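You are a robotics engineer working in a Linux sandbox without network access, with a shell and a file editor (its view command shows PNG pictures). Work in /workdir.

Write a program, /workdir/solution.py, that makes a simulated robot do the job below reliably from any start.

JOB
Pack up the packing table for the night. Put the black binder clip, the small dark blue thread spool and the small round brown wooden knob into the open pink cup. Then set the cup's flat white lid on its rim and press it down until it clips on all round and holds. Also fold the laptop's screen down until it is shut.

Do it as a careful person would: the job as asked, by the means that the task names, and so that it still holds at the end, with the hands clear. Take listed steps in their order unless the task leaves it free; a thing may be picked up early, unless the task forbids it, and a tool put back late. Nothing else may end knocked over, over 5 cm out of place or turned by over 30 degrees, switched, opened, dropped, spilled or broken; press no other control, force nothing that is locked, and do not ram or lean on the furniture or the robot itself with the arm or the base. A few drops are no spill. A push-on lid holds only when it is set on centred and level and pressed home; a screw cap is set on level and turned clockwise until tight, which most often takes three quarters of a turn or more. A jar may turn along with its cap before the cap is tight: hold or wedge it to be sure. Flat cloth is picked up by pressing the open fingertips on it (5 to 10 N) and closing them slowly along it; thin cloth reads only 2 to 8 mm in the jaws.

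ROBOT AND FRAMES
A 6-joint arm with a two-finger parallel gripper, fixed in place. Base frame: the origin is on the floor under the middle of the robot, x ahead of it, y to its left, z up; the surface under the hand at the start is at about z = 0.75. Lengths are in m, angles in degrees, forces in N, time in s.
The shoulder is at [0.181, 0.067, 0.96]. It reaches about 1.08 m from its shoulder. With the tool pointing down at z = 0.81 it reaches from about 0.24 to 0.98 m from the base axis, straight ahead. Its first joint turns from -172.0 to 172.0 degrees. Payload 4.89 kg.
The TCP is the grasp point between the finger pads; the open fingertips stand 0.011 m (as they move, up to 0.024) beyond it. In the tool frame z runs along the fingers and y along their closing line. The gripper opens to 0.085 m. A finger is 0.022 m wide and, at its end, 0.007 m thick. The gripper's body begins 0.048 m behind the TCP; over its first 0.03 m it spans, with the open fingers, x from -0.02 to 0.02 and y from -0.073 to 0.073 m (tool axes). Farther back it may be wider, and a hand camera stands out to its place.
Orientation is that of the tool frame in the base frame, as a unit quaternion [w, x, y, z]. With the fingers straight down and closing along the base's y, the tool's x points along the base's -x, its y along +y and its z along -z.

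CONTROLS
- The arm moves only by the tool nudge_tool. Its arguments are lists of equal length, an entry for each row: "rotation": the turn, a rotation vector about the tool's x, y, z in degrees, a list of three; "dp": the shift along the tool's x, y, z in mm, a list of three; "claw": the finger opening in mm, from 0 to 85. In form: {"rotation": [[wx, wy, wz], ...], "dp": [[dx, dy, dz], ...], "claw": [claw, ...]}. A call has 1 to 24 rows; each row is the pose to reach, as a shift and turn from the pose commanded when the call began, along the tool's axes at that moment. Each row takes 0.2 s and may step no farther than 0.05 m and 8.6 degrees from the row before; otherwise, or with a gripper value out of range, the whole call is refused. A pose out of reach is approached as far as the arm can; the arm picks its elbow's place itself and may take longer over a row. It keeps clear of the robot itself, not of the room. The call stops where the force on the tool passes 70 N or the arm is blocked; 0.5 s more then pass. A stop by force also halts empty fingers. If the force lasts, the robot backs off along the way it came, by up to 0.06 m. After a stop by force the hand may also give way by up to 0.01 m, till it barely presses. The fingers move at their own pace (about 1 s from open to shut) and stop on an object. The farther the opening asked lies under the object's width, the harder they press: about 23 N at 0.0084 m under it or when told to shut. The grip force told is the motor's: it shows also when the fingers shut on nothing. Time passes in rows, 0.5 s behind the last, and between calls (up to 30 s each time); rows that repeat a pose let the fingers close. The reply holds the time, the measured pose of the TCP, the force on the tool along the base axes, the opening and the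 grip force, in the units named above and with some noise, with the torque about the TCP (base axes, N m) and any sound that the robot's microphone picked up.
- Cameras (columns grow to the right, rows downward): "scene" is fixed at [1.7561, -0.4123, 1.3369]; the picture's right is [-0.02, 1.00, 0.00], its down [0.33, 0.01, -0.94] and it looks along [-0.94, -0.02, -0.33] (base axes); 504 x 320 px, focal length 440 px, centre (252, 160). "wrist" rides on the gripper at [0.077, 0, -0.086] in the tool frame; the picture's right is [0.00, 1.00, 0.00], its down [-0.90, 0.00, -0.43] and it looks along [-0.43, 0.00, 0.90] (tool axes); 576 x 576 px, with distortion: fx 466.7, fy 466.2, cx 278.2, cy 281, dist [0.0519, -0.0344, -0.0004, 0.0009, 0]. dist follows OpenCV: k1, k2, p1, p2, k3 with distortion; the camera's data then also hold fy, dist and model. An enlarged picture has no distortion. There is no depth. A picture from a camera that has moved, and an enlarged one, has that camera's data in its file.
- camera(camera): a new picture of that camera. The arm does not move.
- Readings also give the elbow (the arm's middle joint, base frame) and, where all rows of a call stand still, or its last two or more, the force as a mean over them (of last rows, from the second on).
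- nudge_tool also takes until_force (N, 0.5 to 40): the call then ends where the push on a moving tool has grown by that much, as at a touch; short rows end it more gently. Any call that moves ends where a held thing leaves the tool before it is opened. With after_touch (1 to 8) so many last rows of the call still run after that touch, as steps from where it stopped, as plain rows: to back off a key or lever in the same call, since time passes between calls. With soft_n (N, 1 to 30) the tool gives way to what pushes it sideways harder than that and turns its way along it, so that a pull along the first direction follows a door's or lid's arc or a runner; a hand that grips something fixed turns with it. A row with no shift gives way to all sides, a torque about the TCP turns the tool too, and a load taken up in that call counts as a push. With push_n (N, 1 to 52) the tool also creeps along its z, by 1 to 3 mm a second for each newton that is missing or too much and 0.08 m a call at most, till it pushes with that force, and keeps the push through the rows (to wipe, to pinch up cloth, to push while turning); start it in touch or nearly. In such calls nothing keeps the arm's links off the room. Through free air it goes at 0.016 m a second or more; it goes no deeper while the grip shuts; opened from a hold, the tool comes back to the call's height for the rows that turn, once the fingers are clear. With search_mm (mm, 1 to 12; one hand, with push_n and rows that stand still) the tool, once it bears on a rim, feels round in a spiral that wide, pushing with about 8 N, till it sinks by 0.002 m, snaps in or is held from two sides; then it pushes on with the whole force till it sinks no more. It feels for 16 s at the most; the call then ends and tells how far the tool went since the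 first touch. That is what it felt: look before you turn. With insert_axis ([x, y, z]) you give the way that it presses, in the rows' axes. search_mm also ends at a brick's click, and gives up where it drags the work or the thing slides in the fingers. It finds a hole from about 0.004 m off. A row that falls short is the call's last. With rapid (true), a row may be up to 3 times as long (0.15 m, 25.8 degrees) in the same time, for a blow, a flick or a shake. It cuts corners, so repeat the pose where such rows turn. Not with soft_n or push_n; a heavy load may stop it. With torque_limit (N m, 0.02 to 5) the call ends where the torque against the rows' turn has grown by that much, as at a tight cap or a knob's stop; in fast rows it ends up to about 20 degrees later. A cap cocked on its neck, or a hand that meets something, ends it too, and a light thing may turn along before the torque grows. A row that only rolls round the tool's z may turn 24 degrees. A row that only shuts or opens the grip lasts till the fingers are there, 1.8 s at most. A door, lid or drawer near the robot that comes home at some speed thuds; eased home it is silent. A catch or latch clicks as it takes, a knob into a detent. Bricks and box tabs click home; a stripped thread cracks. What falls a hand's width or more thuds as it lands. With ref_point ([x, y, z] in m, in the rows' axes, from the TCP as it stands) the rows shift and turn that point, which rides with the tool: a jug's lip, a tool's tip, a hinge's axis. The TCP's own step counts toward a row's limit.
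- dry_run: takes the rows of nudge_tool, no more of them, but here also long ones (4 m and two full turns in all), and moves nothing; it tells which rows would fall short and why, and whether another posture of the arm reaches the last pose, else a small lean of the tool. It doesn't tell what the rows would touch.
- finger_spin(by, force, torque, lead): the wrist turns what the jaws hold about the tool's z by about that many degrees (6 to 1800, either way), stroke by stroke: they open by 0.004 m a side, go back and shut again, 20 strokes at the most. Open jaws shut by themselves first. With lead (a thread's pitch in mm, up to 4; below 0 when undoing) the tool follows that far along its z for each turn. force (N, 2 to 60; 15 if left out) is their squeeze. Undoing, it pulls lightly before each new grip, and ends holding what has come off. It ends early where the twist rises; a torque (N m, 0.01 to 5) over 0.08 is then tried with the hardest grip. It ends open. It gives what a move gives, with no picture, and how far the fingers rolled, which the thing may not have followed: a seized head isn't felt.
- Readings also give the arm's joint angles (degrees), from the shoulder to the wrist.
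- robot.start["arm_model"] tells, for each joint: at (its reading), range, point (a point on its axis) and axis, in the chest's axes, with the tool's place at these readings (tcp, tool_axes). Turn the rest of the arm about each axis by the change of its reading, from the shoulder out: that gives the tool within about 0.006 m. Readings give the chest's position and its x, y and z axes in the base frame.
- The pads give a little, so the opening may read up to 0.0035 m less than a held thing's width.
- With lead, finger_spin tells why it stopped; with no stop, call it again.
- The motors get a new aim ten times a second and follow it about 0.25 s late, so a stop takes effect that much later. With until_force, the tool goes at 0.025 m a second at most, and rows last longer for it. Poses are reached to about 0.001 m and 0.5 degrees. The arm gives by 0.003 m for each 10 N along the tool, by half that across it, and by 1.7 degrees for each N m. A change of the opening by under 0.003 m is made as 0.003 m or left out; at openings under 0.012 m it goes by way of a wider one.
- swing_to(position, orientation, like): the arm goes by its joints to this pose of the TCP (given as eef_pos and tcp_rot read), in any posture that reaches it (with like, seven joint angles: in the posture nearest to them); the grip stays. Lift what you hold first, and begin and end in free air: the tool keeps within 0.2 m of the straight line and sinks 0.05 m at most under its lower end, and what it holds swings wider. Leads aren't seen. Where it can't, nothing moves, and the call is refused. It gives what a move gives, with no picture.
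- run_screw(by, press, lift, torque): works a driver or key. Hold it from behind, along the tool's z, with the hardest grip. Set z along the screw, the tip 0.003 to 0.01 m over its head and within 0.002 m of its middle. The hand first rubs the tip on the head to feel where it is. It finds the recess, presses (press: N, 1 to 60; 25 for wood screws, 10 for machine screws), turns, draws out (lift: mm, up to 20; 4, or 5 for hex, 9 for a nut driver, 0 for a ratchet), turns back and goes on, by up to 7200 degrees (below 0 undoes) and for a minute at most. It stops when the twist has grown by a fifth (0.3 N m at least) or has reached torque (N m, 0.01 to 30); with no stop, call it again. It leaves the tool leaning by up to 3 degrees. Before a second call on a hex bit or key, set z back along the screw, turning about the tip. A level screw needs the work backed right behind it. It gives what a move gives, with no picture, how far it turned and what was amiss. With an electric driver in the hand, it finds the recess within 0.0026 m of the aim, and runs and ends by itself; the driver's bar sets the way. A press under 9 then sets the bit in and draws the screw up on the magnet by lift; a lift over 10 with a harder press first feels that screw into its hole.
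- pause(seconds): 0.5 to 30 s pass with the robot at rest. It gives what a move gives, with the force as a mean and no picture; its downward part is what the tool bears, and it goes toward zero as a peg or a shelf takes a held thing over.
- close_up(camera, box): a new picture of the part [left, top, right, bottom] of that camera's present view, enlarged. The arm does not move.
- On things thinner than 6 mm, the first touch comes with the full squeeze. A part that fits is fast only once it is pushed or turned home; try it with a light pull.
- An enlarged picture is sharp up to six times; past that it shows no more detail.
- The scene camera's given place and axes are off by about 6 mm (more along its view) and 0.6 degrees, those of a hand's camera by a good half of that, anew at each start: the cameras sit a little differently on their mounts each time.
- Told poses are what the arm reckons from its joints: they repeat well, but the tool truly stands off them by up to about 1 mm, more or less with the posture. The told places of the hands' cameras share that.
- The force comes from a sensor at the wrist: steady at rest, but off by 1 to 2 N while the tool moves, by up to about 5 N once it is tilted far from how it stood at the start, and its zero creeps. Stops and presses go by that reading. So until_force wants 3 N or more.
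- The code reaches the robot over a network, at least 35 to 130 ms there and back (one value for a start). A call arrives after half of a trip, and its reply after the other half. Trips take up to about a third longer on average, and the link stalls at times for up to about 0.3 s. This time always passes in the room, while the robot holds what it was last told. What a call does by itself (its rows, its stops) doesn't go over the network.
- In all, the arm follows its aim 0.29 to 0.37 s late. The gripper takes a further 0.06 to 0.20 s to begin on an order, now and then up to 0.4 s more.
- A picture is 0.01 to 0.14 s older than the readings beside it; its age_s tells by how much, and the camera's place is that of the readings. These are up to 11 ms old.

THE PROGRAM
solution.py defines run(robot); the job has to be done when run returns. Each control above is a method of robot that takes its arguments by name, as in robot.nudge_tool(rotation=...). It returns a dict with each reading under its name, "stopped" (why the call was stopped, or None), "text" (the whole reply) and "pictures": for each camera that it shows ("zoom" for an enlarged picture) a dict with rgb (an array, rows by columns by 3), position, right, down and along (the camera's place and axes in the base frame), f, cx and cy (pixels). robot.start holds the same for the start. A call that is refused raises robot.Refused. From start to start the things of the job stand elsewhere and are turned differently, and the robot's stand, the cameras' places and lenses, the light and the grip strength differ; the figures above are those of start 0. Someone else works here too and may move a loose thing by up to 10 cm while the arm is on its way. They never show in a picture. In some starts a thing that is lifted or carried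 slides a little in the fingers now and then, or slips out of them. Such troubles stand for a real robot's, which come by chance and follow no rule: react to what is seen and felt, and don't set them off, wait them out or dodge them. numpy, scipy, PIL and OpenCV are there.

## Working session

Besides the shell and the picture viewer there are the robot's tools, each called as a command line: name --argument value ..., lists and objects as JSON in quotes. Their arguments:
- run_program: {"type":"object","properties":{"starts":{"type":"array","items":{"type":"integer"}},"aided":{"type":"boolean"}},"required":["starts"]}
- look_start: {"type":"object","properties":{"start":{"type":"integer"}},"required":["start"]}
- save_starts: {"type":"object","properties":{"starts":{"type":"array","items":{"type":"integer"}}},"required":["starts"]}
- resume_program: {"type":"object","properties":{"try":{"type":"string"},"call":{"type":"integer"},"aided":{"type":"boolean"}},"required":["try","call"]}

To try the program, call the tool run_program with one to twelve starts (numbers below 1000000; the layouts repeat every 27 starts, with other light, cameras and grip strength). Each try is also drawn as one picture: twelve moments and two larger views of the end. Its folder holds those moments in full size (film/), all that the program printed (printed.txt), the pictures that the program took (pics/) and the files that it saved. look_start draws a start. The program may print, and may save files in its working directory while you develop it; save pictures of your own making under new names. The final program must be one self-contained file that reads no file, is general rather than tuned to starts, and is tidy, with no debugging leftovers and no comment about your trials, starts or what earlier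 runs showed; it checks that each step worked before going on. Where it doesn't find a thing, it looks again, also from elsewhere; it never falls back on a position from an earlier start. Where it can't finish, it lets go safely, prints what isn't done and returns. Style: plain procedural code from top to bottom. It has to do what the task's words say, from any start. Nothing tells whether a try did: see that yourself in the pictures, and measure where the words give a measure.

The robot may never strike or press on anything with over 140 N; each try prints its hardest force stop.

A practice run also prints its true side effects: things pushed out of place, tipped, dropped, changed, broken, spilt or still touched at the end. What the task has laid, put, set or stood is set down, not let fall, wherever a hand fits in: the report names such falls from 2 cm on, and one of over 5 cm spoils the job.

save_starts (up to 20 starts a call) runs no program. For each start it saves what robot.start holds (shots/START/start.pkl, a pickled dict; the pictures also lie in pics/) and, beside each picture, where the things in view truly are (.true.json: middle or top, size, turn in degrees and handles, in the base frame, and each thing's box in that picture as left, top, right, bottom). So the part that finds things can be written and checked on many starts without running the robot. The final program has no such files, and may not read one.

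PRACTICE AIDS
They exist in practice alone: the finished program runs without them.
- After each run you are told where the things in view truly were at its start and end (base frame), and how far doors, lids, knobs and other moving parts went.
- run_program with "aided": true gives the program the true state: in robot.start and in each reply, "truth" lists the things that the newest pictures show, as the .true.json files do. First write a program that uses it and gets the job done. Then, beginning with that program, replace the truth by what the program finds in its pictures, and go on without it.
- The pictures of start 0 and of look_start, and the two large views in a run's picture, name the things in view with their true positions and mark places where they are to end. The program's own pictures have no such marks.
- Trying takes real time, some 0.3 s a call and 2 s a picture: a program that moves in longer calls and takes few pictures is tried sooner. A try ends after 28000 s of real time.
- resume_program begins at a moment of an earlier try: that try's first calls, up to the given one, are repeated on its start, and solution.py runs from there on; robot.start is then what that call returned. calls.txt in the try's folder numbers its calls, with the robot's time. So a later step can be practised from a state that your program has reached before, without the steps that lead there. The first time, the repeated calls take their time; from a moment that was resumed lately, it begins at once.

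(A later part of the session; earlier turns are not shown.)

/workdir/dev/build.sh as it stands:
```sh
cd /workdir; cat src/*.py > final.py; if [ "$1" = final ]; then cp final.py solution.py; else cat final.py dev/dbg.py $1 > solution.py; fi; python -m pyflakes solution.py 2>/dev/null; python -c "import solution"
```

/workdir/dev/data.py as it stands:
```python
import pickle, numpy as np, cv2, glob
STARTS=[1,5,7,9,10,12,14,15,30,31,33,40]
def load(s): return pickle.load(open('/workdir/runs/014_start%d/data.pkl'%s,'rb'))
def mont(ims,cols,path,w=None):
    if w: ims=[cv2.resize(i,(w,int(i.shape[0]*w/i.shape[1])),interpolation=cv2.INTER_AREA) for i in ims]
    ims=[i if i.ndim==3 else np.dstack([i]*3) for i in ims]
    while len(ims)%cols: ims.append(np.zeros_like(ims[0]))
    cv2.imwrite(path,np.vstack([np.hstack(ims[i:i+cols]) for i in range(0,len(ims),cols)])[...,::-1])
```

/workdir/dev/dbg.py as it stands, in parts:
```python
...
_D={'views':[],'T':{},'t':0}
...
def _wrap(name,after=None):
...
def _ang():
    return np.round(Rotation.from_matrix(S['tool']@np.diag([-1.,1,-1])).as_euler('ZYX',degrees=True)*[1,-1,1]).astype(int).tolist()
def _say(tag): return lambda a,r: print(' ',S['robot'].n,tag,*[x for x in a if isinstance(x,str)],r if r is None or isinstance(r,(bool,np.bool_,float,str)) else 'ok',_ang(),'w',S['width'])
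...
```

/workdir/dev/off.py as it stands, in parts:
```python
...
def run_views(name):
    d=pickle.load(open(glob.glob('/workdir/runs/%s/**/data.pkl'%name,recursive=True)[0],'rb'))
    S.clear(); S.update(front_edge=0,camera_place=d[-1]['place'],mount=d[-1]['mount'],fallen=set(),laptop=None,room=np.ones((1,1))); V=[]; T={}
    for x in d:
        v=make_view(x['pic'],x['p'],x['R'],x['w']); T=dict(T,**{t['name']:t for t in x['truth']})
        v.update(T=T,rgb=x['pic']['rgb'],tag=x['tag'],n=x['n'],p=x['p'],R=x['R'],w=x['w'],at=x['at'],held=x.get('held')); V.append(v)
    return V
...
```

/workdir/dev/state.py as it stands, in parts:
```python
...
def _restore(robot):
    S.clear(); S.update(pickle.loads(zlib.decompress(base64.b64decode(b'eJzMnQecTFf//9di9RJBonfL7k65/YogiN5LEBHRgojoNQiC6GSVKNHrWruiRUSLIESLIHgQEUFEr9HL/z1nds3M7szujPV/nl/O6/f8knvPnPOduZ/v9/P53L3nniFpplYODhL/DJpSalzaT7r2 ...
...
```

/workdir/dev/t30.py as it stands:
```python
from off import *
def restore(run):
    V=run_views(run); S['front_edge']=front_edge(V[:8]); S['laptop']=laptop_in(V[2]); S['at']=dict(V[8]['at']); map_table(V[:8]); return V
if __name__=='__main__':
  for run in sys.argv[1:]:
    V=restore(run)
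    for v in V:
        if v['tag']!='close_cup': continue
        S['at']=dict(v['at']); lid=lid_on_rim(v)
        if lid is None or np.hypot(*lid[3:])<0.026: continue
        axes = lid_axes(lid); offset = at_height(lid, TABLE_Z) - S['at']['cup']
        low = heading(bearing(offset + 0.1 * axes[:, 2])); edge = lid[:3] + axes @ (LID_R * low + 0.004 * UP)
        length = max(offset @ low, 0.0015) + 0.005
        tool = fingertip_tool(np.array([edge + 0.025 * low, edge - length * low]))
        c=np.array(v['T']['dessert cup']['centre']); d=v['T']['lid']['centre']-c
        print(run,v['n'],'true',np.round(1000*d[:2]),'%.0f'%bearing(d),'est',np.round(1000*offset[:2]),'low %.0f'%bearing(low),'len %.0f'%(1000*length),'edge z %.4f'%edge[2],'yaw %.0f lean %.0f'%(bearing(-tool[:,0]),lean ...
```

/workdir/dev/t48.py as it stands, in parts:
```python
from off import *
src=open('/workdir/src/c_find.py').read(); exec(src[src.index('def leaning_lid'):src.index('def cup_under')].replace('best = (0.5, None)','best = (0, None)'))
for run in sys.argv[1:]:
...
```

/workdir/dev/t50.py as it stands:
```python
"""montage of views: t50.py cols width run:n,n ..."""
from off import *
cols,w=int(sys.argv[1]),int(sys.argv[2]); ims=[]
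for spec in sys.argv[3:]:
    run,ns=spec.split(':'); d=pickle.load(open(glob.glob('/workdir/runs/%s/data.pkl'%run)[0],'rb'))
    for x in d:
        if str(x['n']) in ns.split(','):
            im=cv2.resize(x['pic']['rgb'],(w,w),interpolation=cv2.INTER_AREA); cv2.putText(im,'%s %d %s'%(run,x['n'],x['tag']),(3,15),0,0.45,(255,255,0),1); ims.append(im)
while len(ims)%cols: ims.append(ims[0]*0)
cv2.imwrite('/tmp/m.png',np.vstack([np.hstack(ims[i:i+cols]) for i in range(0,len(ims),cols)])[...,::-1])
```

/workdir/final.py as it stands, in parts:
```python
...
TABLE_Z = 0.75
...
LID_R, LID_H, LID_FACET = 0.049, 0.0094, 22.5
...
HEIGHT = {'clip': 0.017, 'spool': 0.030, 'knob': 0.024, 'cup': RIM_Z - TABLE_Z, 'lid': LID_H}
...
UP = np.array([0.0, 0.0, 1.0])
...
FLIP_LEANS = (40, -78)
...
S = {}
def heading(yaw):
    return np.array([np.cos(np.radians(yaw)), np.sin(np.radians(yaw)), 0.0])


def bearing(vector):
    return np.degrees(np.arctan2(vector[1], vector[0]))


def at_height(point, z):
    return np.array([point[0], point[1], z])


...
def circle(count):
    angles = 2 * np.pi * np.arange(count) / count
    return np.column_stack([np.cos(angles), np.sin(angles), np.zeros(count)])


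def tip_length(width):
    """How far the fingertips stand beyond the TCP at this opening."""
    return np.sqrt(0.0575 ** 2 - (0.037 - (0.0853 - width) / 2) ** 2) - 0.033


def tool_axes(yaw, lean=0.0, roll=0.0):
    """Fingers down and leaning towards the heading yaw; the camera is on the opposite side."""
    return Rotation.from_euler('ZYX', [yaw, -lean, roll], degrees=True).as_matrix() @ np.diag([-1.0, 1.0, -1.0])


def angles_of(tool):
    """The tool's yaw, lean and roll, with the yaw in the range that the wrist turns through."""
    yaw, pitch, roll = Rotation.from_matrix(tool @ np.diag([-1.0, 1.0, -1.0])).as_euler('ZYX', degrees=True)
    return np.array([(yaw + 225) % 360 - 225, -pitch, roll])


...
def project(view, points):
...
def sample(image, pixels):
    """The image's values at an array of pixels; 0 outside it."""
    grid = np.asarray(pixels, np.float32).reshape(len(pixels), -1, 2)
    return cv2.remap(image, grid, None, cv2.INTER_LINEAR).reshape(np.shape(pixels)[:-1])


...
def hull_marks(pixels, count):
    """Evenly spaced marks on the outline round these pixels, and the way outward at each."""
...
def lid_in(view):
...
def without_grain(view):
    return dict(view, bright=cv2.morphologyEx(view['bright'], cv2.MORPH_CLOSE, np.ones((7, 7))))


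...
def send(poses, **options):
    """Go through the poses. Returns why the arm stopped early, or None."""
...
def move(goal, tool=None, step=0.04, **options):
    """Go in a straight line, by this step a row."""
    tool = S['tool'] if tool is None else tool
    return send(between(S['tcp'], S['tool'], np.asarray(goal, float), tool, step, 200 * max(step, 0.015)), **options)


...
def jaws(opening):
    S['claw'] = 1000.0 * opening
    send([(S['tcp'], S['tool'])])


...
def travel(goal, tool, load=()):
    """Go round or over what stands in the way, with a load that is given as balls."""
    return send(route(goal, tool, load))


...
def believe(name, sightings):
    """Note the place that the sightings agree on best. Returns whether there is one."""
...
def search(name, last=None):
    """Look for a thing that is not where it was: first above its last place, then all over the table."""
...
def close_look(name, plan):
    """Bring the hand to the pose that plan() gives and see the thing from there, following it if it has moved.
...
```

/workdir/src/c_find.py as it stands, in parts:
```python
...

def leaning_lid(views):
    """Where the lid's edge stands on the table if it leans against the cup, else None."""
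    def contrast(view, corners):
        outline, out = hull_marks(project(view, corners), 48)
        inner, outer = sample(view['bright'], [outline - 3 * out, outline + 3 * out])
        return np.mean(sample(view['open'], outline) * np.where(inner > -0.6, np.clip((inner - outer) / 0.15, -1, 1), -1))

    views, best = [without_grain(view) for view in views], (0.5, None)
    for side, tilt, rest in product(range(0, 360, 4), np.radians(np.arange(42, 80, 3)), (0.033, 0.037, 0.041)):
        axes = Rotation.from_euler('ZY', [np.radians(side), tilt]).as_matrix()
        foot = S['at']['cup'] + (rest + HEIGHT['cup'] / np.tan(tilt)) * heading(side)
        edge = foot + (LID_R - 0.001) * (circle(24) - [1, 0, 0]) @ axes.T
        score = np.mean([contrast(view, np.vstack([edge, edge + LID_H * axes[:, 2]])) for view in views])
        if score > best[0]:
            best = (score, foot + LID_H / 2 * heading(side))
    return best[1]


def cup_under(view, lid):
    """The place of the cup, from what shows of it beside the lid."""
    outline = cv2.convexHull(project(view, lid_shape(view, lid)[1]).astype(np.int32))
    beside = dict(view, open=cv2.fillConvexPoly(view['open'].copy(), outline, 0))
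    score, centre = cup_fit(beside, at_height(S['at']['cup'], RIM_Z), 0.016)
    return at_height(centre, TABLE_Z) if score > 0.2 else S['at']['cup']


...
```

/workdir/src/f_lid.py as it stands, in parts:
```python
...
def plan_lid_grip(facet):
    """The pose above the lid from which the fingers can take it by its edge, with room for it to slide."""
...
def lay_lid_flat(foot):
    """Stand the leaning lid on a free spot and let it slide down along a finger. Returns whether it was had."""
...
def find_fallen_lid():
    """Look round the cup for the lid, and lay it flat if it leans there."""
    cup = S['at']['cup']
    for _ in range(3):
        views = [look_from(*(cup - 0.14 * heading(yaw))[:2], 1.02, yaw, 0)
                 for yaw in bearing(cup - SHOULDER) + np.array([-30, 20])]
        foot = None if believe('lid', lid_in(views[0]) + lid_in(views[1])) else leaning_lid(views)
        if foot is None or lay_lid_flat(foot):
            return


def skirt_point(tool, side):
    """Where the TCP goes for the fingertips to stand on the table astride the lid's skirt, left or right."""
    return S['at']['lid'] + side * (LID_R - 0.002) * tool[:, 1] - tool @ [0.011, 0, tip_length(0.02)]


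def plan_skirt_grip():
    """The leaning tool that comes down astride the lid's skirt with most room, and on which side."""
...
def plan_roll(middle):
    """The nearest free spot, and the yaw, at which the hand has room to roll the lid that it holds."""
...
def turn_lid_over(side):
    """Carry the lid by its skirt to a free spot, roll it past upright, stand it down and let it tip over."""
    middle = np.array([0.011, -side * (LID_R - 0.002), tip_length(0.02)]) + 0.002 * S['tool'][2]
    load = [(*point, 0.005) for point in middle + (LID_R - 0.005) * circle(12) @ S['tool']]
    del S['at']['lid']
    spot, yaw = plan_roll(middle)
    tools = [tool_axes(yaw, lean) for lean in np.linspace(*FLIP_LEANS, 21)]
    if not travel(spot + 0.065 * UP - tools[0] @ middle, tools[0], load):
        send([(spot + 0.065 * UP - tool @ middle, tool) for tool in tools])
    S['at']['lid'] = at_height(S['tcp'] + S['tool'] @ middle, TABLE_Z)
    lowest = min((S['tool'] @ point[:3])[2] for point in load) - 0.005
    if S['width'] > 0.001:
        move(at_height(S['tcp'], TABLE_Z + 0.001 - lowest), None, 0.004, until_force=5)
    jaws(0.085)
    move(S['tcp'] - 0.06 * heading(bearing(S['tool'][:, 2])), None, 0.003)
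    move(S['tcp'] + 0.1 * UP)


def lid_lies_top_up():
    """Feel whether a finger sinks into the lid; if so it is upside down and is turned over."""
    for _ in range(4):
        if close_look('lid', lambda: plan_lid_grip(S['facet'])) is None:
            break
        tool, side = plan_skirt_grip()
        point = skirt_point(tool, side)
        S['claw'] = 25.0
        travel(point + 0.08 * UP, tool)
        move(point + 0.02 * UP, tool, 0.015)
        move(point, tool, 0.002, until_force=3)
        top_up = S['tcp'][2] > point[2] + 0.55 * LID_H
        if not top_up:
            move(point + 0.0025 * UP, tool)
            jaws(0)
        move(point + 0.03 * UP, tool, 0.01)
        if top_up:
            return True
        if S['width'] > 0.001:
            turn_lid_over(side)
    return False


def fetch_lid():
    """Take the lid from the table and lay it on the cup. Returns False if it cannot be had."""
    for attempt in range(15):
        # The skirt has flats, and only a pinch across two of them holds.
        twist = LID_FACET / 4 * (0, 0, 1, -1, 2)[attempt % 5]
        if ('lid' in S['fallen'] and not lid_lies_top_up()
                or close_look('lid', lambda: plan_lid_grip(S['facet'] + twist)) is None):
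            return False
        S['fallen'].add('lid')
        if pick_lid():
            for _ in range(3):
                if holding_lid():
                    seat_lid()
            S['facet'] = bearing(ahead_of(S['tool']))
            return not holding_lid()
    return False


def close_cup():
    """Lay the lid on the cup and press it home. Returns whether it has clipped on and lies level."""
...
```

View /tmp/m.png

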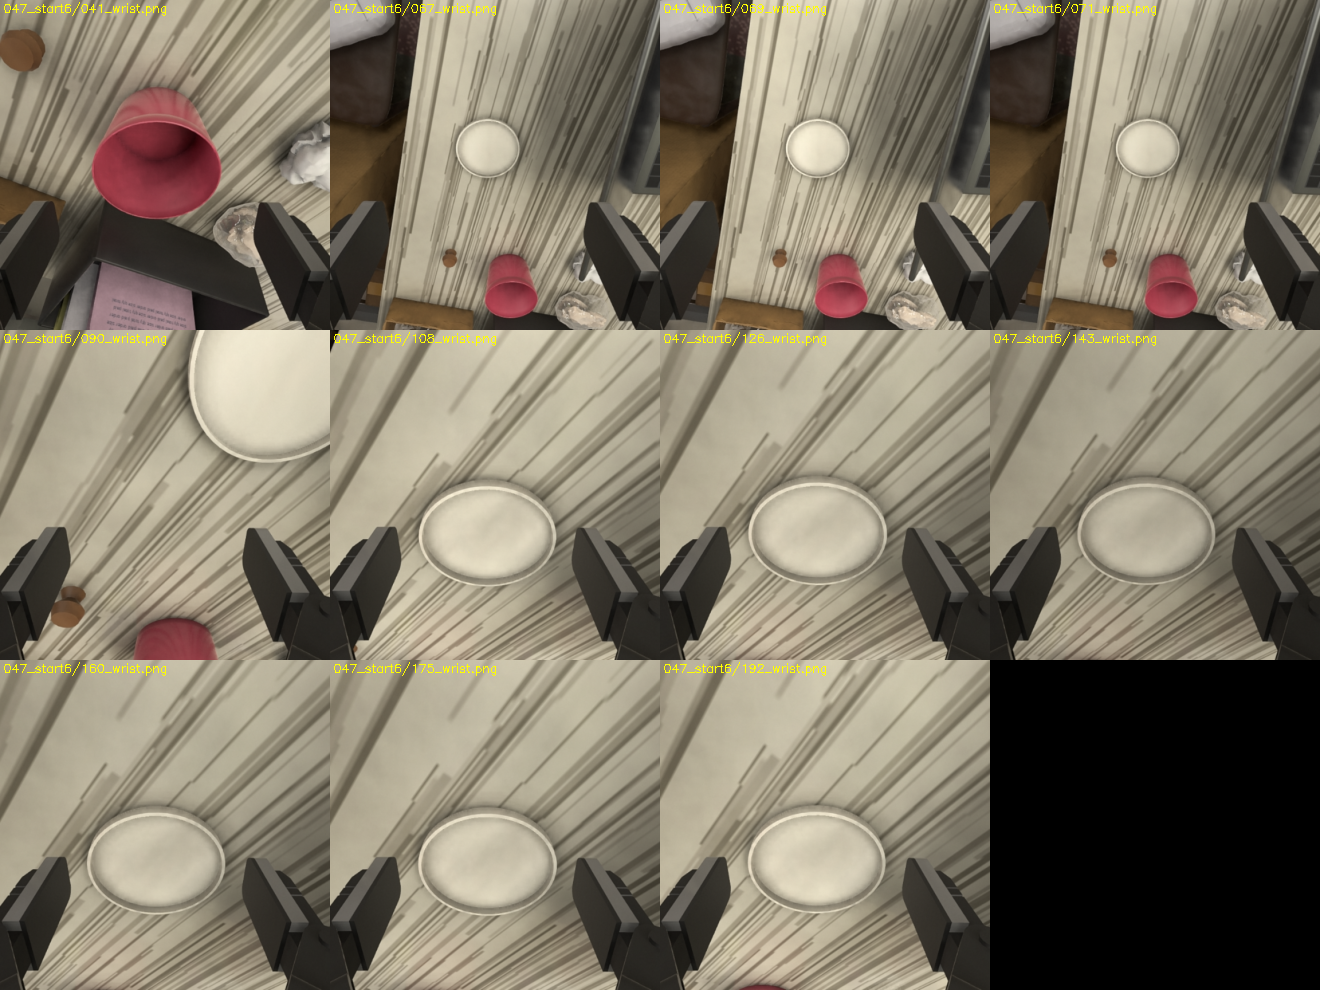

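```bash
cd /workdir && cat dev/mkstate.py; cat dev/x_lean.py | head -50; sed -n 36,62p runs/047_start9/calls.txt | tr '\n' ';'; python -c "
import pickle;d=pickle.load(open('runs/047_start9/data.pkl','rb'));print([(v['n'],v['tag']) for v in d])"
```

```text
"""mkstate.py run n -> dev/state.py with the program's state at picture n"""
from off import *
from t30 import restore
import base64, zlib
V=restore(sys.argv[1]); v=[v for v in V if v['n']<=int(sys.argv[2])][-1]
st={k:S[k] for k in ('mount','cast','front_edge','laptop','camera_place')}
st.update(room=S['room'].astype(np.float16),at=v['at'],fallen=set(),handles_ahead=1,facet=LID_FACET/2,claw=85.0)
open('/workdir/dev/state.py','w').write('''
import base64, zlib
def _restore(robot):
    S.clear(); S.update(pickle.loads(zlib.decompress(base64.b64decode(%r))),robot=robot); S['room']=S['room'].astype(float); note(robot.start)
def _lid(tag):
    r=S['robot']._r.camera(camera='wrist'); T={t['name']:t for t in r['truth']}; _D['T'].update(T); T=_D['T']
    L=T['lid']; c=np.array(T['dessert cup']['centre']); d=np.array(L['centre'])-at_height(c,0.75)
    print(tag,np.round(1000*d).astype(int).tolist(),'t',L['tilt'],'cup',c[:2],T['dessert cup']['tilt'],'F',S['force'],np.round(S['tcp'],4))
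'''%base64.b64encode(zlib.compress(pickle.dumps(st))))
def _state():
    r=S['robot']._r.camera(camera='scene'); _D['T'].update({t['name']:t for t in r['truth']})
    r=S['robot']._r.camera(camera='wrist'); _D['T'].update({t['name']:t for t in r['truth']})
    L=_D['T']['lid']; c=np.array(_D['T']['dessert cup']['centre']); d=np.array(L['centre'])-at_height(c,0.75)
    return L,c,d,'[r%.0f a%.0f z%.0f t%d]'%(1000*np.hypot(*d[:2]),bearing(d),1000*d[2],L['tilt'])
def _run(robot):
    S.clear()
    S.update(robot=robot, claw=85.0, mount=np.zeros(8), at={}, fallen=set(), laptop=None, room=np.ones((1, 1)), handles_ahead=1,facet=LID_FACET/2)
    note(robot.start)
    S['camera_place'] = S['tool'].T @ (np.array(robot.start['pictures']['wrist']['position']) - S['tcp'])
    survey(); close_look('cup',above_seat); c0=S['at']['cup']
    for dist,side in ((0.07,40),(0.065,-160),(0.06,75),(0.06,110),(0.055,-100)):
        for k in range(4):
            L,c,d,txt=_state(); S['at']['lid']=at_height(L['centre'],TABLE_Z); S['at']['cup']=at_height(c,TABLE_Z)
            S['claw']=85.0; travel(*plan_lid_grip(L['yaw']+11.25))
            if pick_lid(): break
        if not holding_lid(): print('no lid'); return
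        S['at'].pop('lid'); tool=tool_axes(side if side<100 else 88,12); a=ahead_of(tool)
        if dist<0: tool=tool_axes(bearing(a),lean_of(tool)+8)
        seat=seat_point(tool)
        move(at_height(S['tcp'],seat[2]+0.02),None,0.02); travel(seat-dist*a+0.03*UP,tool,[(0,0,0,0.01)]); move(S['tcp']-0.025*UP)
        jaws(0.085); move(S['tcp']-0.01*a,None,0.005); move(S['tcp']+0.06*UP,None,0.02)
        travel(*above_seat()); look_from(*(S['at']['cup']-0.1*heading(-60))[:2],1.05,-60,0); L,c,d,txt=_state(); out='drop %.0f %.0f: %s'%(1000*dist,side,txt)
        find_fallen_lid()
        L,c,d,txt=_state(); out+=' -> '+txt+' cup %.0f'%(1000*apart(c,c0))
        print(out)
        if L['tilt']>3 or d[2]>0.02: return
pick_lid=[c.cell_contents for c in pick_lid.__closure__ if getattr(c.cell_contents,'__name__','')=='pick_lid'][0]
36 58.0 s nudge_tool;37 59.4 s nudge_tool;38 63.3 s nudge_tool;39 68.6 s nudge_tool;40 71.2 s nudge_tool;41 74.5 s nudge_tool;42 76.6 s nudge_tool;43 78.6 s nudge_tool;44 79.8 s nudge_tool;45 84.1 s nudge_tool;46 85.1 s nudge_tool;47 85.1 s camera;48 85.2 s camera;49 85.3 s camera;50 88.2 s nudge_tool;51 89.1 s nudge_tool;52 89.2 s camera;53 92.3 s nudge_tool;54 93.9 s nudge_tool;55 96.9 s nudge_tool;56 97.9 s nudge_tool;57 99.6 s nudge_tool;58 101.0 s nudge_tool;59 104.8 s nudge_tool;60 109.8 s nudge_tool;61 111.8 s nudge_tool;62 113.8 s nudge_tool;[(3, 'survey'), (6, 'survey'), (9, 'survey'), (12, 'survey'), (15, 'survey'), (18, 'survey'), (21, 'survey'), (24, 'survey'), (27, 'close_look'), (45, None), (48, 'close_look'), (63, 'close_look'), (66, 'close_look'), (80, 'close_look'), (83, 'close_look'), (98, 'close_look'), (101, 'search'), (104, 'close_look')]
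```

```bash
cd /workdir && python dev/mkstate.py 047_start9 48 && cat > dev/x_roll.py <<'E'
def _L(tag):
    r=S['robot']._r.camera(camera='wrist'); _D['T'].update({t['name']:t for t in r['truth']}); L=_D['T']['lid']
    loc=(np.array(L['centre'])-S['tcp'])@S['tool']
    print(tag,_ang(),'w',S['width'],'tcpz %.4f'%S['tcp'][2],'lid',L['centre'],'tilt',L['tilt'],'local',np.round(1000*loc).tolist(),'seen' if any(t['name']=='lid' for t in r['truth']) else 'STALE')
def _run(robot):
    _restore(robot)
    close_look('lid', lambda: plan_lid_grip(S['facet'])); _L('look'); print(S['at']['lid'])
    tool, side = plan_skirt_grip(); point = skirt_point(tool, side)
    S['claw'] = 25.0
    travel(point + 0.08 * UP, tool); move(point + 0.02 * UP, tool, 0.015); move(point, tool, 0.002, until_force=3)
    print('touch',np.round(1000*(S['tcp']-point),1)); 
    move(point + 0.0025 * UP, tool); _L('down'); jaws(0); _L('shut'); move(point + 0.03 * UP, tool, 0.01); _L('up')
    middle = np.array([0.011, -side * (LID_R - 0.002), tip_length(0.02)]) + 0.002 * S['tool'][2]
    load = [(*point, 0.005) for point in middle + (LID_R - 0.005) * circle(12) @ S['tool']]
    del S['at']['lid']
    spot, yaw = plan_roll(middle)
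    tools = [tool_axes(yaw, lean) for lean in np.linspace(*FLIP_LEANS, 21)]
    travel(spot + 0.065 * UP - tools[0] @ middle, tools[0], load); _L('there')
    for k in range(0,21,4):
        send([(spot + 0.065 * UP - tool @ middle, tool) for tool in tools[max(k-3,0):k+1]]); _L('roll')
E
sh dev/build.sh "dev/state.py dev/x_roll.py"
```

```text
(no output)
```

resume_program --try "047_start9" --call 49 --aided true

```text
start 9: the program ran to its end; ended at 115 s after 27 calls; force stops 0; side effects: snack cup/cap is still touched; picture: runs/048_start9/film.png
truly, at the start (base frame, m): binder clip middle [0.386, -0.005, 0.758], turned -20.0 degrees; dessert cup middle [0.544, -0.718, 0.785], turned -111.0 degrees; thread spool middle [0.485, -0.126, 0.765], turned -94.0 degrees; drawer knob middle [0.31, -0.677, 0.762], turned 135.0 degrees; laptop lid middle [0.557, -0.387, 0.853], turned to 128.0 degrees (shut 0.0, open 135.0); tape packet middle [-0.04, -0.8, 0.947], turned 172.0 degrees
truly, at the end (base frame, m): binder clip middle [0.386, -0.005, 0.758], turned -20.0 degrees; dessert cup middle [0.544, -0.718, 0.785], turned -111.0 degrees; thread spool middle [0.485, -0.126, 0.765], turned -94.0 degrees; drawer knob middle [0.31, -0.677, 0.762], turned 135.0 degrees; laptop lid middle [0.557, -0.387, 0.853], turned to 128.0 degrees (shut 0.0, open 135.0); lid middle [0.397, -0.396, 0.811], turned 164.0 degrees; laptop middle [0.73, -0.35, 0.757], turned 102.0 degrees; crumpled tissue middle [0.672, -0.685, 0.77], turned -160.0 degrees; shoulder bag middle [0.03, -0.403, 0.5], turned -148.0 degrees
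truly, parts that move: laptop lid turns from 0 (shut) to 135 (open) degrees: 128 at the start, 128 to 128 on the way, 128 at the end
look [-34, 8, 0] w 0.0851 tcpz 0.8754 lid [0.399, -0.499, 0.755] tilt 180 local [-26.0, 0.0, 125.0] seen
[ 0.40244992 -0.50113788  0.75      ]
touch [-0.2 -0.   3.1]
down [-60, 40, 0] w 0.0248 tcpz 0.7787 lid [0.399, -0.499, 0.755] tilt 180 local [12.0, 45.0, 20.0] seen
shut [-60, 40, 0] w 0.0026 tcpz 0.7790 lid [0.401, -0.499, 0.755] tilt 180 local [12.0, 47.0, 21.0] seen
up [-60, 40, 0] w 0.0026 tcpz 0.8047 lid [0.401, -0.499, 0.781] tilt 180 local [11.0, 47.0, 22.0] seen
there [-90, 40, 0] w 0.0026 tcpz 0.8387 lid [0.398, -0.396, 0.815] tilt 180 local [12.0, 46.0, 21.0] seen
roll [-90, 40, 0] w 0.0026 tcpz 0.8386 lid [0.397, -0.396, 0.815] tilt 180 local [11.0, 47.0, 22.0] seen
roll [-90, 17, 0] w 0.0026 tcpz 0.8400 lid [0.398, -0.396, 0.816] tilt 156 local [12.0, 47.0, 21.0] seen
roll [-90, -7, 0] w 0.0026 tcpz 0.8361 lid [0.398, -0.396, 0.816] tilt 133 local [12.0, 47.0, 22.0] seen
roll [-90, -31, 0] w 0.0026 tcpz 0.8299 lid [0.397, -0.397, 0.817] tilt 109 local [12.0, 47.0, 22.0] seen
roll [-90, -55, 0] w 0.0026 tcpz 0.8200 lid [0.397, -0.398, 0.817] tilt 85 local [12.0, 46.0, 21.0] seen
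roll [-89, -78, 1] w 0.0026 tcpz 0.8100 lid [0.397, -0.396, 0.811] tilt 65 local [6.0, 46.0, 25.0] seen
t 114.9 cpu 2 calls 16 pics 1
```

```bash
cd /workdir && python - <<'E'
p='src/f_lid.py'; s=open(p).read()
a=s.index("    tools = [tool_axes(yaw, lean) for lean in np.linspace(*FLIP_LEANS, 21)]"); b=s.index("    S['at']['lid'] = at_height(S['tcp'] + S['tool'] @ middle")
new='''    roll = []
    for lean in np.linspace(*FLIP_LEANS, 16):
        rise = 0.014 + LID_R * np.sin(np.radians(FLIP_LEANS[0] - lean))
        roll.append((spot + rise * UP - tool_axes(yaw, lean) @ middle, tool_axes(yaw, lean)))
    if not travel(*roll[0], load):
        send(roll)
'''
s=s[:a]+new+s[b:]
s=s.replace('''it is upside down and is turned over."""
    for _ in range(4):''','''it is upside down and is turned over."""
    for _ in range(7):''')
open(p,'w').write(s)
E
cat > dev/x_roll.py <<'E'
def _state(save=None):
    r=S['robot']._r.camera(camera='wrist'); _D['T'].update({t['name']:t for t in r['truth']})
    L=_D['T']['lid']
    return L,'[%s t%d]'%(L['centre'],L['tilt'])+('' if any(t['name']=='lid' for t in r['truth']) else 'STALE')
_wrap('turn_lid_over',lambda a,r: print('  turned',a,_ang(),np.round(S['tcp'],3),_state()[1]))
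_wrap('lid_lies_top_up',_say('top_up'))
def _run(robot):
    _restore(robot); S['fallen'].add('lid')
    print(close_cup())
E
sh dev/build.sh "dev/state.py dev/x_roll.py"
```

```text
(no output)
```

resume_program --try "047_start9" --call 49 --aided true

```text
start 9: the program ran to its end; ended at 334 s after 127 calls; force stops 0; side effects: none; picture: runs/049_start9/film.png
truly, at the start (base frame, m): binder clip middle [0.386, -0.005, 0.758], turned -20.0 degrees; dessert cup middle [0.544, -0.718, 0.785], turned -111.0 degrees; thread spool middle [0.485, -0.126, 0.765], turned -94.0 degrees; drawer knob middle [0.31, -0.677, 0.762], turned 135.0 degrees; laptop lid middle [0.557, -0.387, 0.853], turned to 128.0 degrees (shut 0.0, open 135.0); tape packet middle [-0.04, -0.8, 0.947], turned 172.0 degrees
truly, at the end (base frame, m): binder clip middle [0.386, -0.005, 0.758], turned -20.0 degrees; dessert cup middle [0.544, -0.718, 0.785], turned -111.0 degrees; thread spool middle [0.485, -0.126, 0.765], turned -94.0 degrees; drawer knob middle [0.31, -0.677, 0.762], turned 135.0 degrees; laptop lid middle [0.557, -0.387, 0.853], turned to 128.0 degrees (shut 0.0, open 135.0); lid middle [0.423, -0.404, 0.755], turned -124.0 degrees; laptop middle [0.73, -0.35, 0.757], turned 102.0 degrees; crumpled tissue middle [0.672, -0.685, 0.77], turned -160.0 degrees; swing tag middle [0.65, -0.09, 0.75], turned -85.0 degrees
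truly, parts that move: laptop lid turns from 0 (shut) to 135 (open) degrees: 128 at the start, 128 to 128 on the way, 128 at the end
lid None
  turned (-1,) [-90, -78, 0] [ 0.351 -0.483  0.889] [[0.423, -0.423, 0.756] t179]
  turned (-1,) [-89, -78, 1] [ 0.358 -0.475  0.891] [[0.397, -0.475, 0.755] t180]
  turned (-1,) [-91, -78, -1] [ 0.349 -0.479  0.891] [[0.383, -0.475, 0.755] t179]
  60 search lid True [-50, 0, 0] w 0.0851
  turned (-1,) [-90, -78, 0] [ 0.356 -0.478  0.89 ] [[0.409, -0.454, 0.795] t172]
  turned (-1,) [-90, -78, 0] [ 0.354 -0.485  0.893] [[0.433, -0.42, 0.755] t179]
  ! 106 turn_lid_over stopped in row 6: the held thing left th  [0.3914, -0.3807, 0.7968] w 0.0
  turned (-1,) [-60, 40, 0] [ 0.361 -0.328  0.896] [[0.433, -0.42, 0.755] t179]STALE
  ! 121 lid_lies_top_up stopped in row 3: the held thing left th  [0.3865, -0.4337, 0.8048] w 0.0
  121 top_up False [-45, 40, 0] w 0.0
False
t 334.4 cpu 17 calls 121 pics 15
```

```bash
cd /workdir && python - <<'E'
p='src/f_lid.py'; s=open(p).read()
s=s.replace('''    if not travel(*roll[0], load):
        send(roll)
''','''    rolled = not travel(*roll[0], load) and not send(roll)
''')
s=s.replace('''    move(S['tcp'] - 0.06 * heading(bearing(S['tool'][:, 2])), None, 0.003)
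''','''    if rolled:
        # The lid now rests on a finger, which has to dip for the skirt to come off it.
        move(at_height(S['tcp'], TABLE_Z + 0.024) + 0.085 * heading(yaw), tool_axes(yaw, -20), 0.004)
''')
open(p,'w').write(s)
E
sh dev/build.sh "dev/state.py dev/x_roll.py"
```

```text
(no output)
```

resume_program --try "047_start9" --call 49 --aided true

```text
start 9: the program ran to its end; ended at 344 s after 168 calls; force stops 0; side effects: none; picture: runs/050_start9/film.png
truly, at the start (base frame, m): binder clip middle [0.386, -0.005, 0.758], turned -20.0 degrees; dessert cup middle [0.544, -0.718, 0.785], turned -111.0 degrees; thread spool middle [0.485, -0.126, 0.765], turned -94.0 degrees; drawer knob middle [0.31, -0.677, 0.762], turned 135.0 degrees; laptop lid middle [0.557, -0.387, 0.853], turned to 128.0 degrees (shut 0.0, open 135.0); tape packet middle [-0.04, -0.8, 0.947], turned 172.0 degrees
truly, at the end (base frame, m): binder clip middle [0.386, -0.005, 0.758], turned -20.0 degrees; dessert cup middle [0.547, -0.727, 0.785], turned -113.0 degrees; thread spool middle [0.485, -0.126, 0.765], turned -94.0 degrees; drawer knob middle [0.31, -0.677, 0.762], turned 135.0 degrees; laptop lid middle [0.557, -0.387, 0.853], turned to 128.0 degrees (shut 0.0, open 135.0); lid middle [0.547, -0.727, 0.818], turned -162.0 degrees; crumpled tissue middle [0.672, -0.685, 0.77], turned -160.0 degrees; snack wrapper middle [0.69, -0.803, 0.775], turned 180.0 degrees; paper tray middle [0.63, -0.94, 0.787], turned 180.0 degrees; bag of keys middle [0.4, -0.951, 0.79], turned 180.0 degrees; bits tray middle [0.4, -0.95, 0.775], turned 180.0 degrees; order pad middle [0.642, -0.972, 0.806], turned 180.0 degrees; paper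 cup middle [0.86, -0.68, 0.798], turned 180.0 degrees; laptop middle [0.73, -0.35, 0.757], turned 102.0 degrees
truly, parts that move: laptop lid turns from 0 (shut) to 135 (open) degrees: 128 at the start, 128 to 128 on the way, 128 at the end
lid None
  ! 13 turn_lid_over stopped in row 13: the held thing left t  [0.3579, -0.3905, 0.7949] w 0.0
  turned (-1,) [-90, 40, 0] [ 0.358 -0.39   0.895] [[0.399, -0.499, 0.755] t180]STALE
  turned (-1,) [-90, -20, 0] [ 0.362 -0.501  0.873] [[0.432, -0.432, 0.755] t0]
  43 top_up True [-45, 40, 0] w 0.0248
  59 pick_lid False [-34, 8, 0] w 0.0769
  66 top_up True [-45, 40, 0] w 0.0248
  82 pick_lid False [-34, 8, 0] w 0.0769
  89 top_up True [-45, 40, 0] w 0.0251
  105 pick_lid False [-28, 8, 0] w 0.0769
  112 top_up True [-45, 40, 0] w 0.0257
  124 pick_lid True [-17, 8, 0] w 0.0851
  ! 126 seat_lid stopped in row 8: the held thing left th  [0.51, -0.6933, 0.8415] w 0.0749
lid [-5.6  5.3 67.4 -4.3 -5.6]
  141 nudge_lid None [-41, 0, 0] w 0.0851
lid [ 4.3 -3.9 66.6 -3.3  0.8]
  151 nudge_lid None [-101, 0, 0] w 0.0851
lid [-0.9 -3.9 64.5  0.1  0.2]
  ! 162 press_lid  ['heard: snap'] [0.547, -0.7262, 0.8463] w 0.0
pressed -0.0063 14
  163 press_lid True [-56, 0, 0] w 0.0
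lid [-0.2  0.  63.4  0.2  0.2]
True
t 344.1 cpu 14 calls 166 pics 17
```

```bash
cd /workdir && python - <<'E'
p='src/f_lid.py'; s=open(p).read()
s=s.replace('''        if ('lid' in S['fallen'] and not lid_lies_top_up()
                or close_look('lid', lambda: plan_lid_grip(S['facet'] + twist)) is None):
            return False
''','''        if attempt % 5 == 0 and 'lid' in S['fallen'] and not lid_lies_top_up():
            return False
        if close_look('lid', lambda: plan_lid_grip(S['facet'] + twist)) is None:
            return False
''')
open(p,'w').write(s)
E
python dev/t50.py 3 440 039_start11:130,133 036_start32:86,95,104; cat dev/t51.py | head -40; ls runs | tr '\n' ' '
```

```text
from off import *
from t30 import restore
for spec in sys.argv[1:]:
    run,ns=spec.split(':'); V=restore(run)
    for v in V:
        if str(v['n']) not in ns.split(','): continue
        S['at']=dict(v['at']); name='cup'
        z = TABLE_Z + MIDDLE[name]
        per_mm = 0.001 * v['lens'][0, 0] / (v['eye'][2] - z)
        brush = cv2.getStructuringElement(cv2.MORPH_ELLIPSE, (2 * int(2 * per_mm + 0.5) + 1,) * 2)
        mask = colour_mask(v, name).astype(np.uint8)
        for o in cv2.findContours(cv2.morphologyEx(mask, cv2.MORPH_OPEN, brush), cv2.RETR_EXTERNAL, cv2.CHAIN_APPROX_NONE)[0]:
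            p=on_plane(v,o,z); print(run,v['n'],patch_size(v,p,name),cup_fit(v,p.mean(axis=0),0.08),S['at']['cup'])
        print(spot(v,'cup'))
002_start5 003_start5 004_start5 005_start0 006_start4 007_start0 007_start4 008_start10 009_start0 009_start13 009_start2 009_start3 009_start6 009_start8 010_start0 010_start2 010_start3 010_start8 011_start0 011_start13 011_start3 011_start6 011_start8 012_start0 013_start0 013_start13 013_start4 014_start1 014_start10 014_start12 014_start14 014_start15 014_start30 014_start31 014_start33 014_start40 014_start5 014_start7 014_start9 015_start1 015_start12 015_start6 016_start0 016_start1 016_start12 016_start4 017_start1 018_start0 018_start1 018_start28 019_start1 019_start13 019_start39 020_start1 020_start12 020_start29 020_start32 020_start35 020_start4 021_start1 021_start30 022_start1 023_start1 023_start31 024_start12 024_start29 024_start33 024_start35 024_start36 024_start4 025_start33 026_start33 027_start33 028_start1 028_start12 028_start33 029_start1 030_start1 030_start12 031_start27 031_start28 031_start30 031_start31 031_start32 031_start34 031_start37 031_start38 032_start30 033_start37 034_start1 034_start32 035_start0 035_start1 036_start1 036_start32 036_start7 037_start37 038_start11 038_start5 038_start6 038_start7 039_start11 039_start7 040_start30 040_start32 040_start34 040_start37 040_start38 040_start39 040_start40 040_start41 040_start42 040_start54 041_start30 041_start54 041_start55 041_start56 042_start54 043_start54 043_start56 044_start54 044_start57 044_start59 044_start66 044_start67 044_start69 045_start32 045_start34 045_start37 045_start38 045_start54 045_start55 045_start56 045_start58 045_start60 045_start61 046_start6 047_start3 047_start6 047_start9 048_start9 049_start9 050_start9 
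```

View /tmp/m.png

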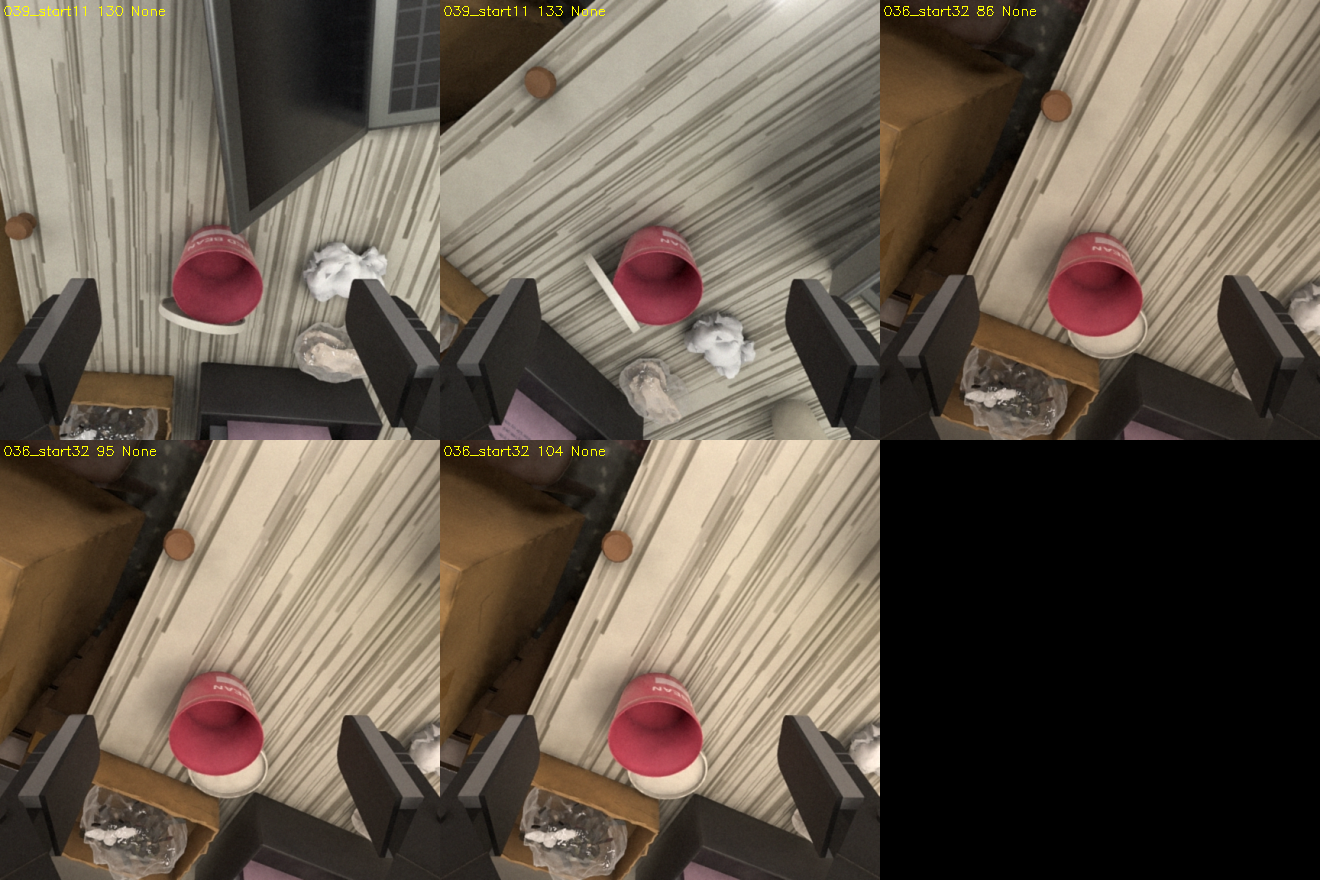

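```bash
cd /workdir && cat > dev/t52.py <<'E'
from off import *
from t30 import restore
def leaning2(views,mode):
    def contrast(view, corners):
        outline, out = hull_marks(project(view, corners), 48)
        inner, outer = sample(view['bright'], [outline - 3 * out, outline + 3 * out])
        hidden = sample(view['red'], outline - 3 * out) > 0.25
        val=np.where(inner > -0.6, np.clip((inner - outer) / 0.15, -1, 1), -1)
        if mode: val=np.where(hidden,0,val)
        return np.mean(sample(view['open'], outline) * val)
    views, best = [without_grain(view) for view in views], (-1, None)
    for side, tilt, rest in product(range(0, 360, 4), np.radians(np.arange(42, 80, 3)), (0.033, 0.037, 0.041)):
        axes = Rotation.from_euler('ZY', [np.radians(side), tilt]).as_matrix()
        foot = S['at']['cup'] + (rest + HEIGHT['cup'] / np.tan(tilt)) * heading(side)
        edge = foot + (LID_R - 0.001) * (circle(24) - [1, 0, 0]) @ axes.T
        score = np.mean([contrast(view, np.vstack([edge, edge + LID_H * axes[:, 2]])) for view in views])
        if score > best[0]: best = (round(score,2), side, round(np.degrees(tilt)))
    return best
for run in sys.argv[1:]:
    V=run_views(run)
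    for a,b in zip(V,V[1:]):
        if abs(a['p'][2]-1.02)<0.003 and abs(b['p'][2]-1.02)<0.003 and b['n']-a['n']<=4 and abs(angles_of(b['R'])[0]-angles_of(a['R'])[0]-50)<3:
            S['at']=dict(b['at']); L=b['T']['lid']; d=np.array(L['centre'])-b['T']['dessert cup']['centre']
            print(run,a['n'],'true r%.0f a%.0f t%d'%(1000*np.hypot(*d[:2]),bearing(d)%360,L['tilt']),'flat',bool(lid_in(a)+lid_in(b)),leaning2([a,b],0),leaning2([a,b],1),flush=True)
E
cd dev; (python t52.py 038_start11 038_start5 038_start6 038_start7 > /tmp/a.txt 2>&1 &  python t52.py 039_start11 039_start7 045_start38 045_start54 040_start30 > /tmp/b.txt 2>&1; wait); cat /tmp/a.txt /tmp/b.txt
```

```text
039_start11 49 true r55 a221 t64 flat False (np.float32(0.73), 220, 60) (np.float32(0.73), 220, 60)
039_start11 89 true r54 a18 t64 flat False (np.float32(0.75), 16, 60) (np.float32(0.75), 16, 60)
039_start11 130 true r54 a256 t65 flat False (np.float32(0.45), 252, 48) (np.float32(0.6), 260, 63)
039_start7 47 true r138 a85 t0 flat True (np.float32(0.62), 272, 48) (np.float32(0.55), 272, 48)
045_start38 114 true r107 a145 t8 flat False (np.float32(0.15), 4, 72) (np.float32(0.15), 4, 72)
```

```bash
cd /workdir && python - <<'E'
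p='src/c_find.py'; s=open(p).read()
a=s.index('def leaning_lid'); b=s.index('def cup_under')
new='''def leaning_lid(views):
    """Score and place on the table of the lid's edge, supposing that it leans against the cup."""
    def contrast(view, corners):
        outline, out = hull_marks(project(view, corners), 48)
        inner, outer = sample(view['bright'], [outline - 3 * out, outline + 3 * out])
        seen = sample(view['open'], outline) * (sample(view['red'], outline - 3 * out) < 0.25)
        return np.mean(seen * np.where(inner > -0.6, np.clip((inner - outer) / 0.15, -1, 1), -1))

    views, best = [without_grain(view) for view in views], (0.0, None)
    for side, tilt, rest in product(range(0, 360, 4), np.radians(np.arange(42, 80, 3)), (0.033, 0.037, 0.041)):
        axes = Rotation.from_euler('ZY', [np.radians(side), tilt]).as_matrix()
        foot = S['at']['cup'] + (rest + HEIGHT['cup'] / np.tan(tilt)) * heading(side)
        edge = foot + (LID_R - 0.001) * (circle(24) - [1, 0, 0]) @ axes.T
        score = np.mean([contrast(view, np.vstack([edge, edge + LID_H * axes[:, 2]])) for view in views])
        if score > best[0]:
            best = (score, foot + LID_H / 2 * heading(side))
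    return best


'''
open(p,'w').write(s[:a]+new+s[b:])
p='src/f_lid.py'; s=open(p).read()
s=s.replace('''        foot = None if believe('lid', lid_in(views[0]) + lid_in(views[1])) else leaning_lid(views)
        if foot is None or lay_lid_flat(foot):
            return
''','''        if believe('lid', lid_in(views[0]) + lid_in(views[1])):
            return
        score, foot = leaning_lid(views)
        if score < 0.5 or score < 0.68 and search('lid') or lay_lid_flat(foot):
            return
''')
open(p,'w').write(s)
E
sh dev/build.sh
```

```text
(no output)
```

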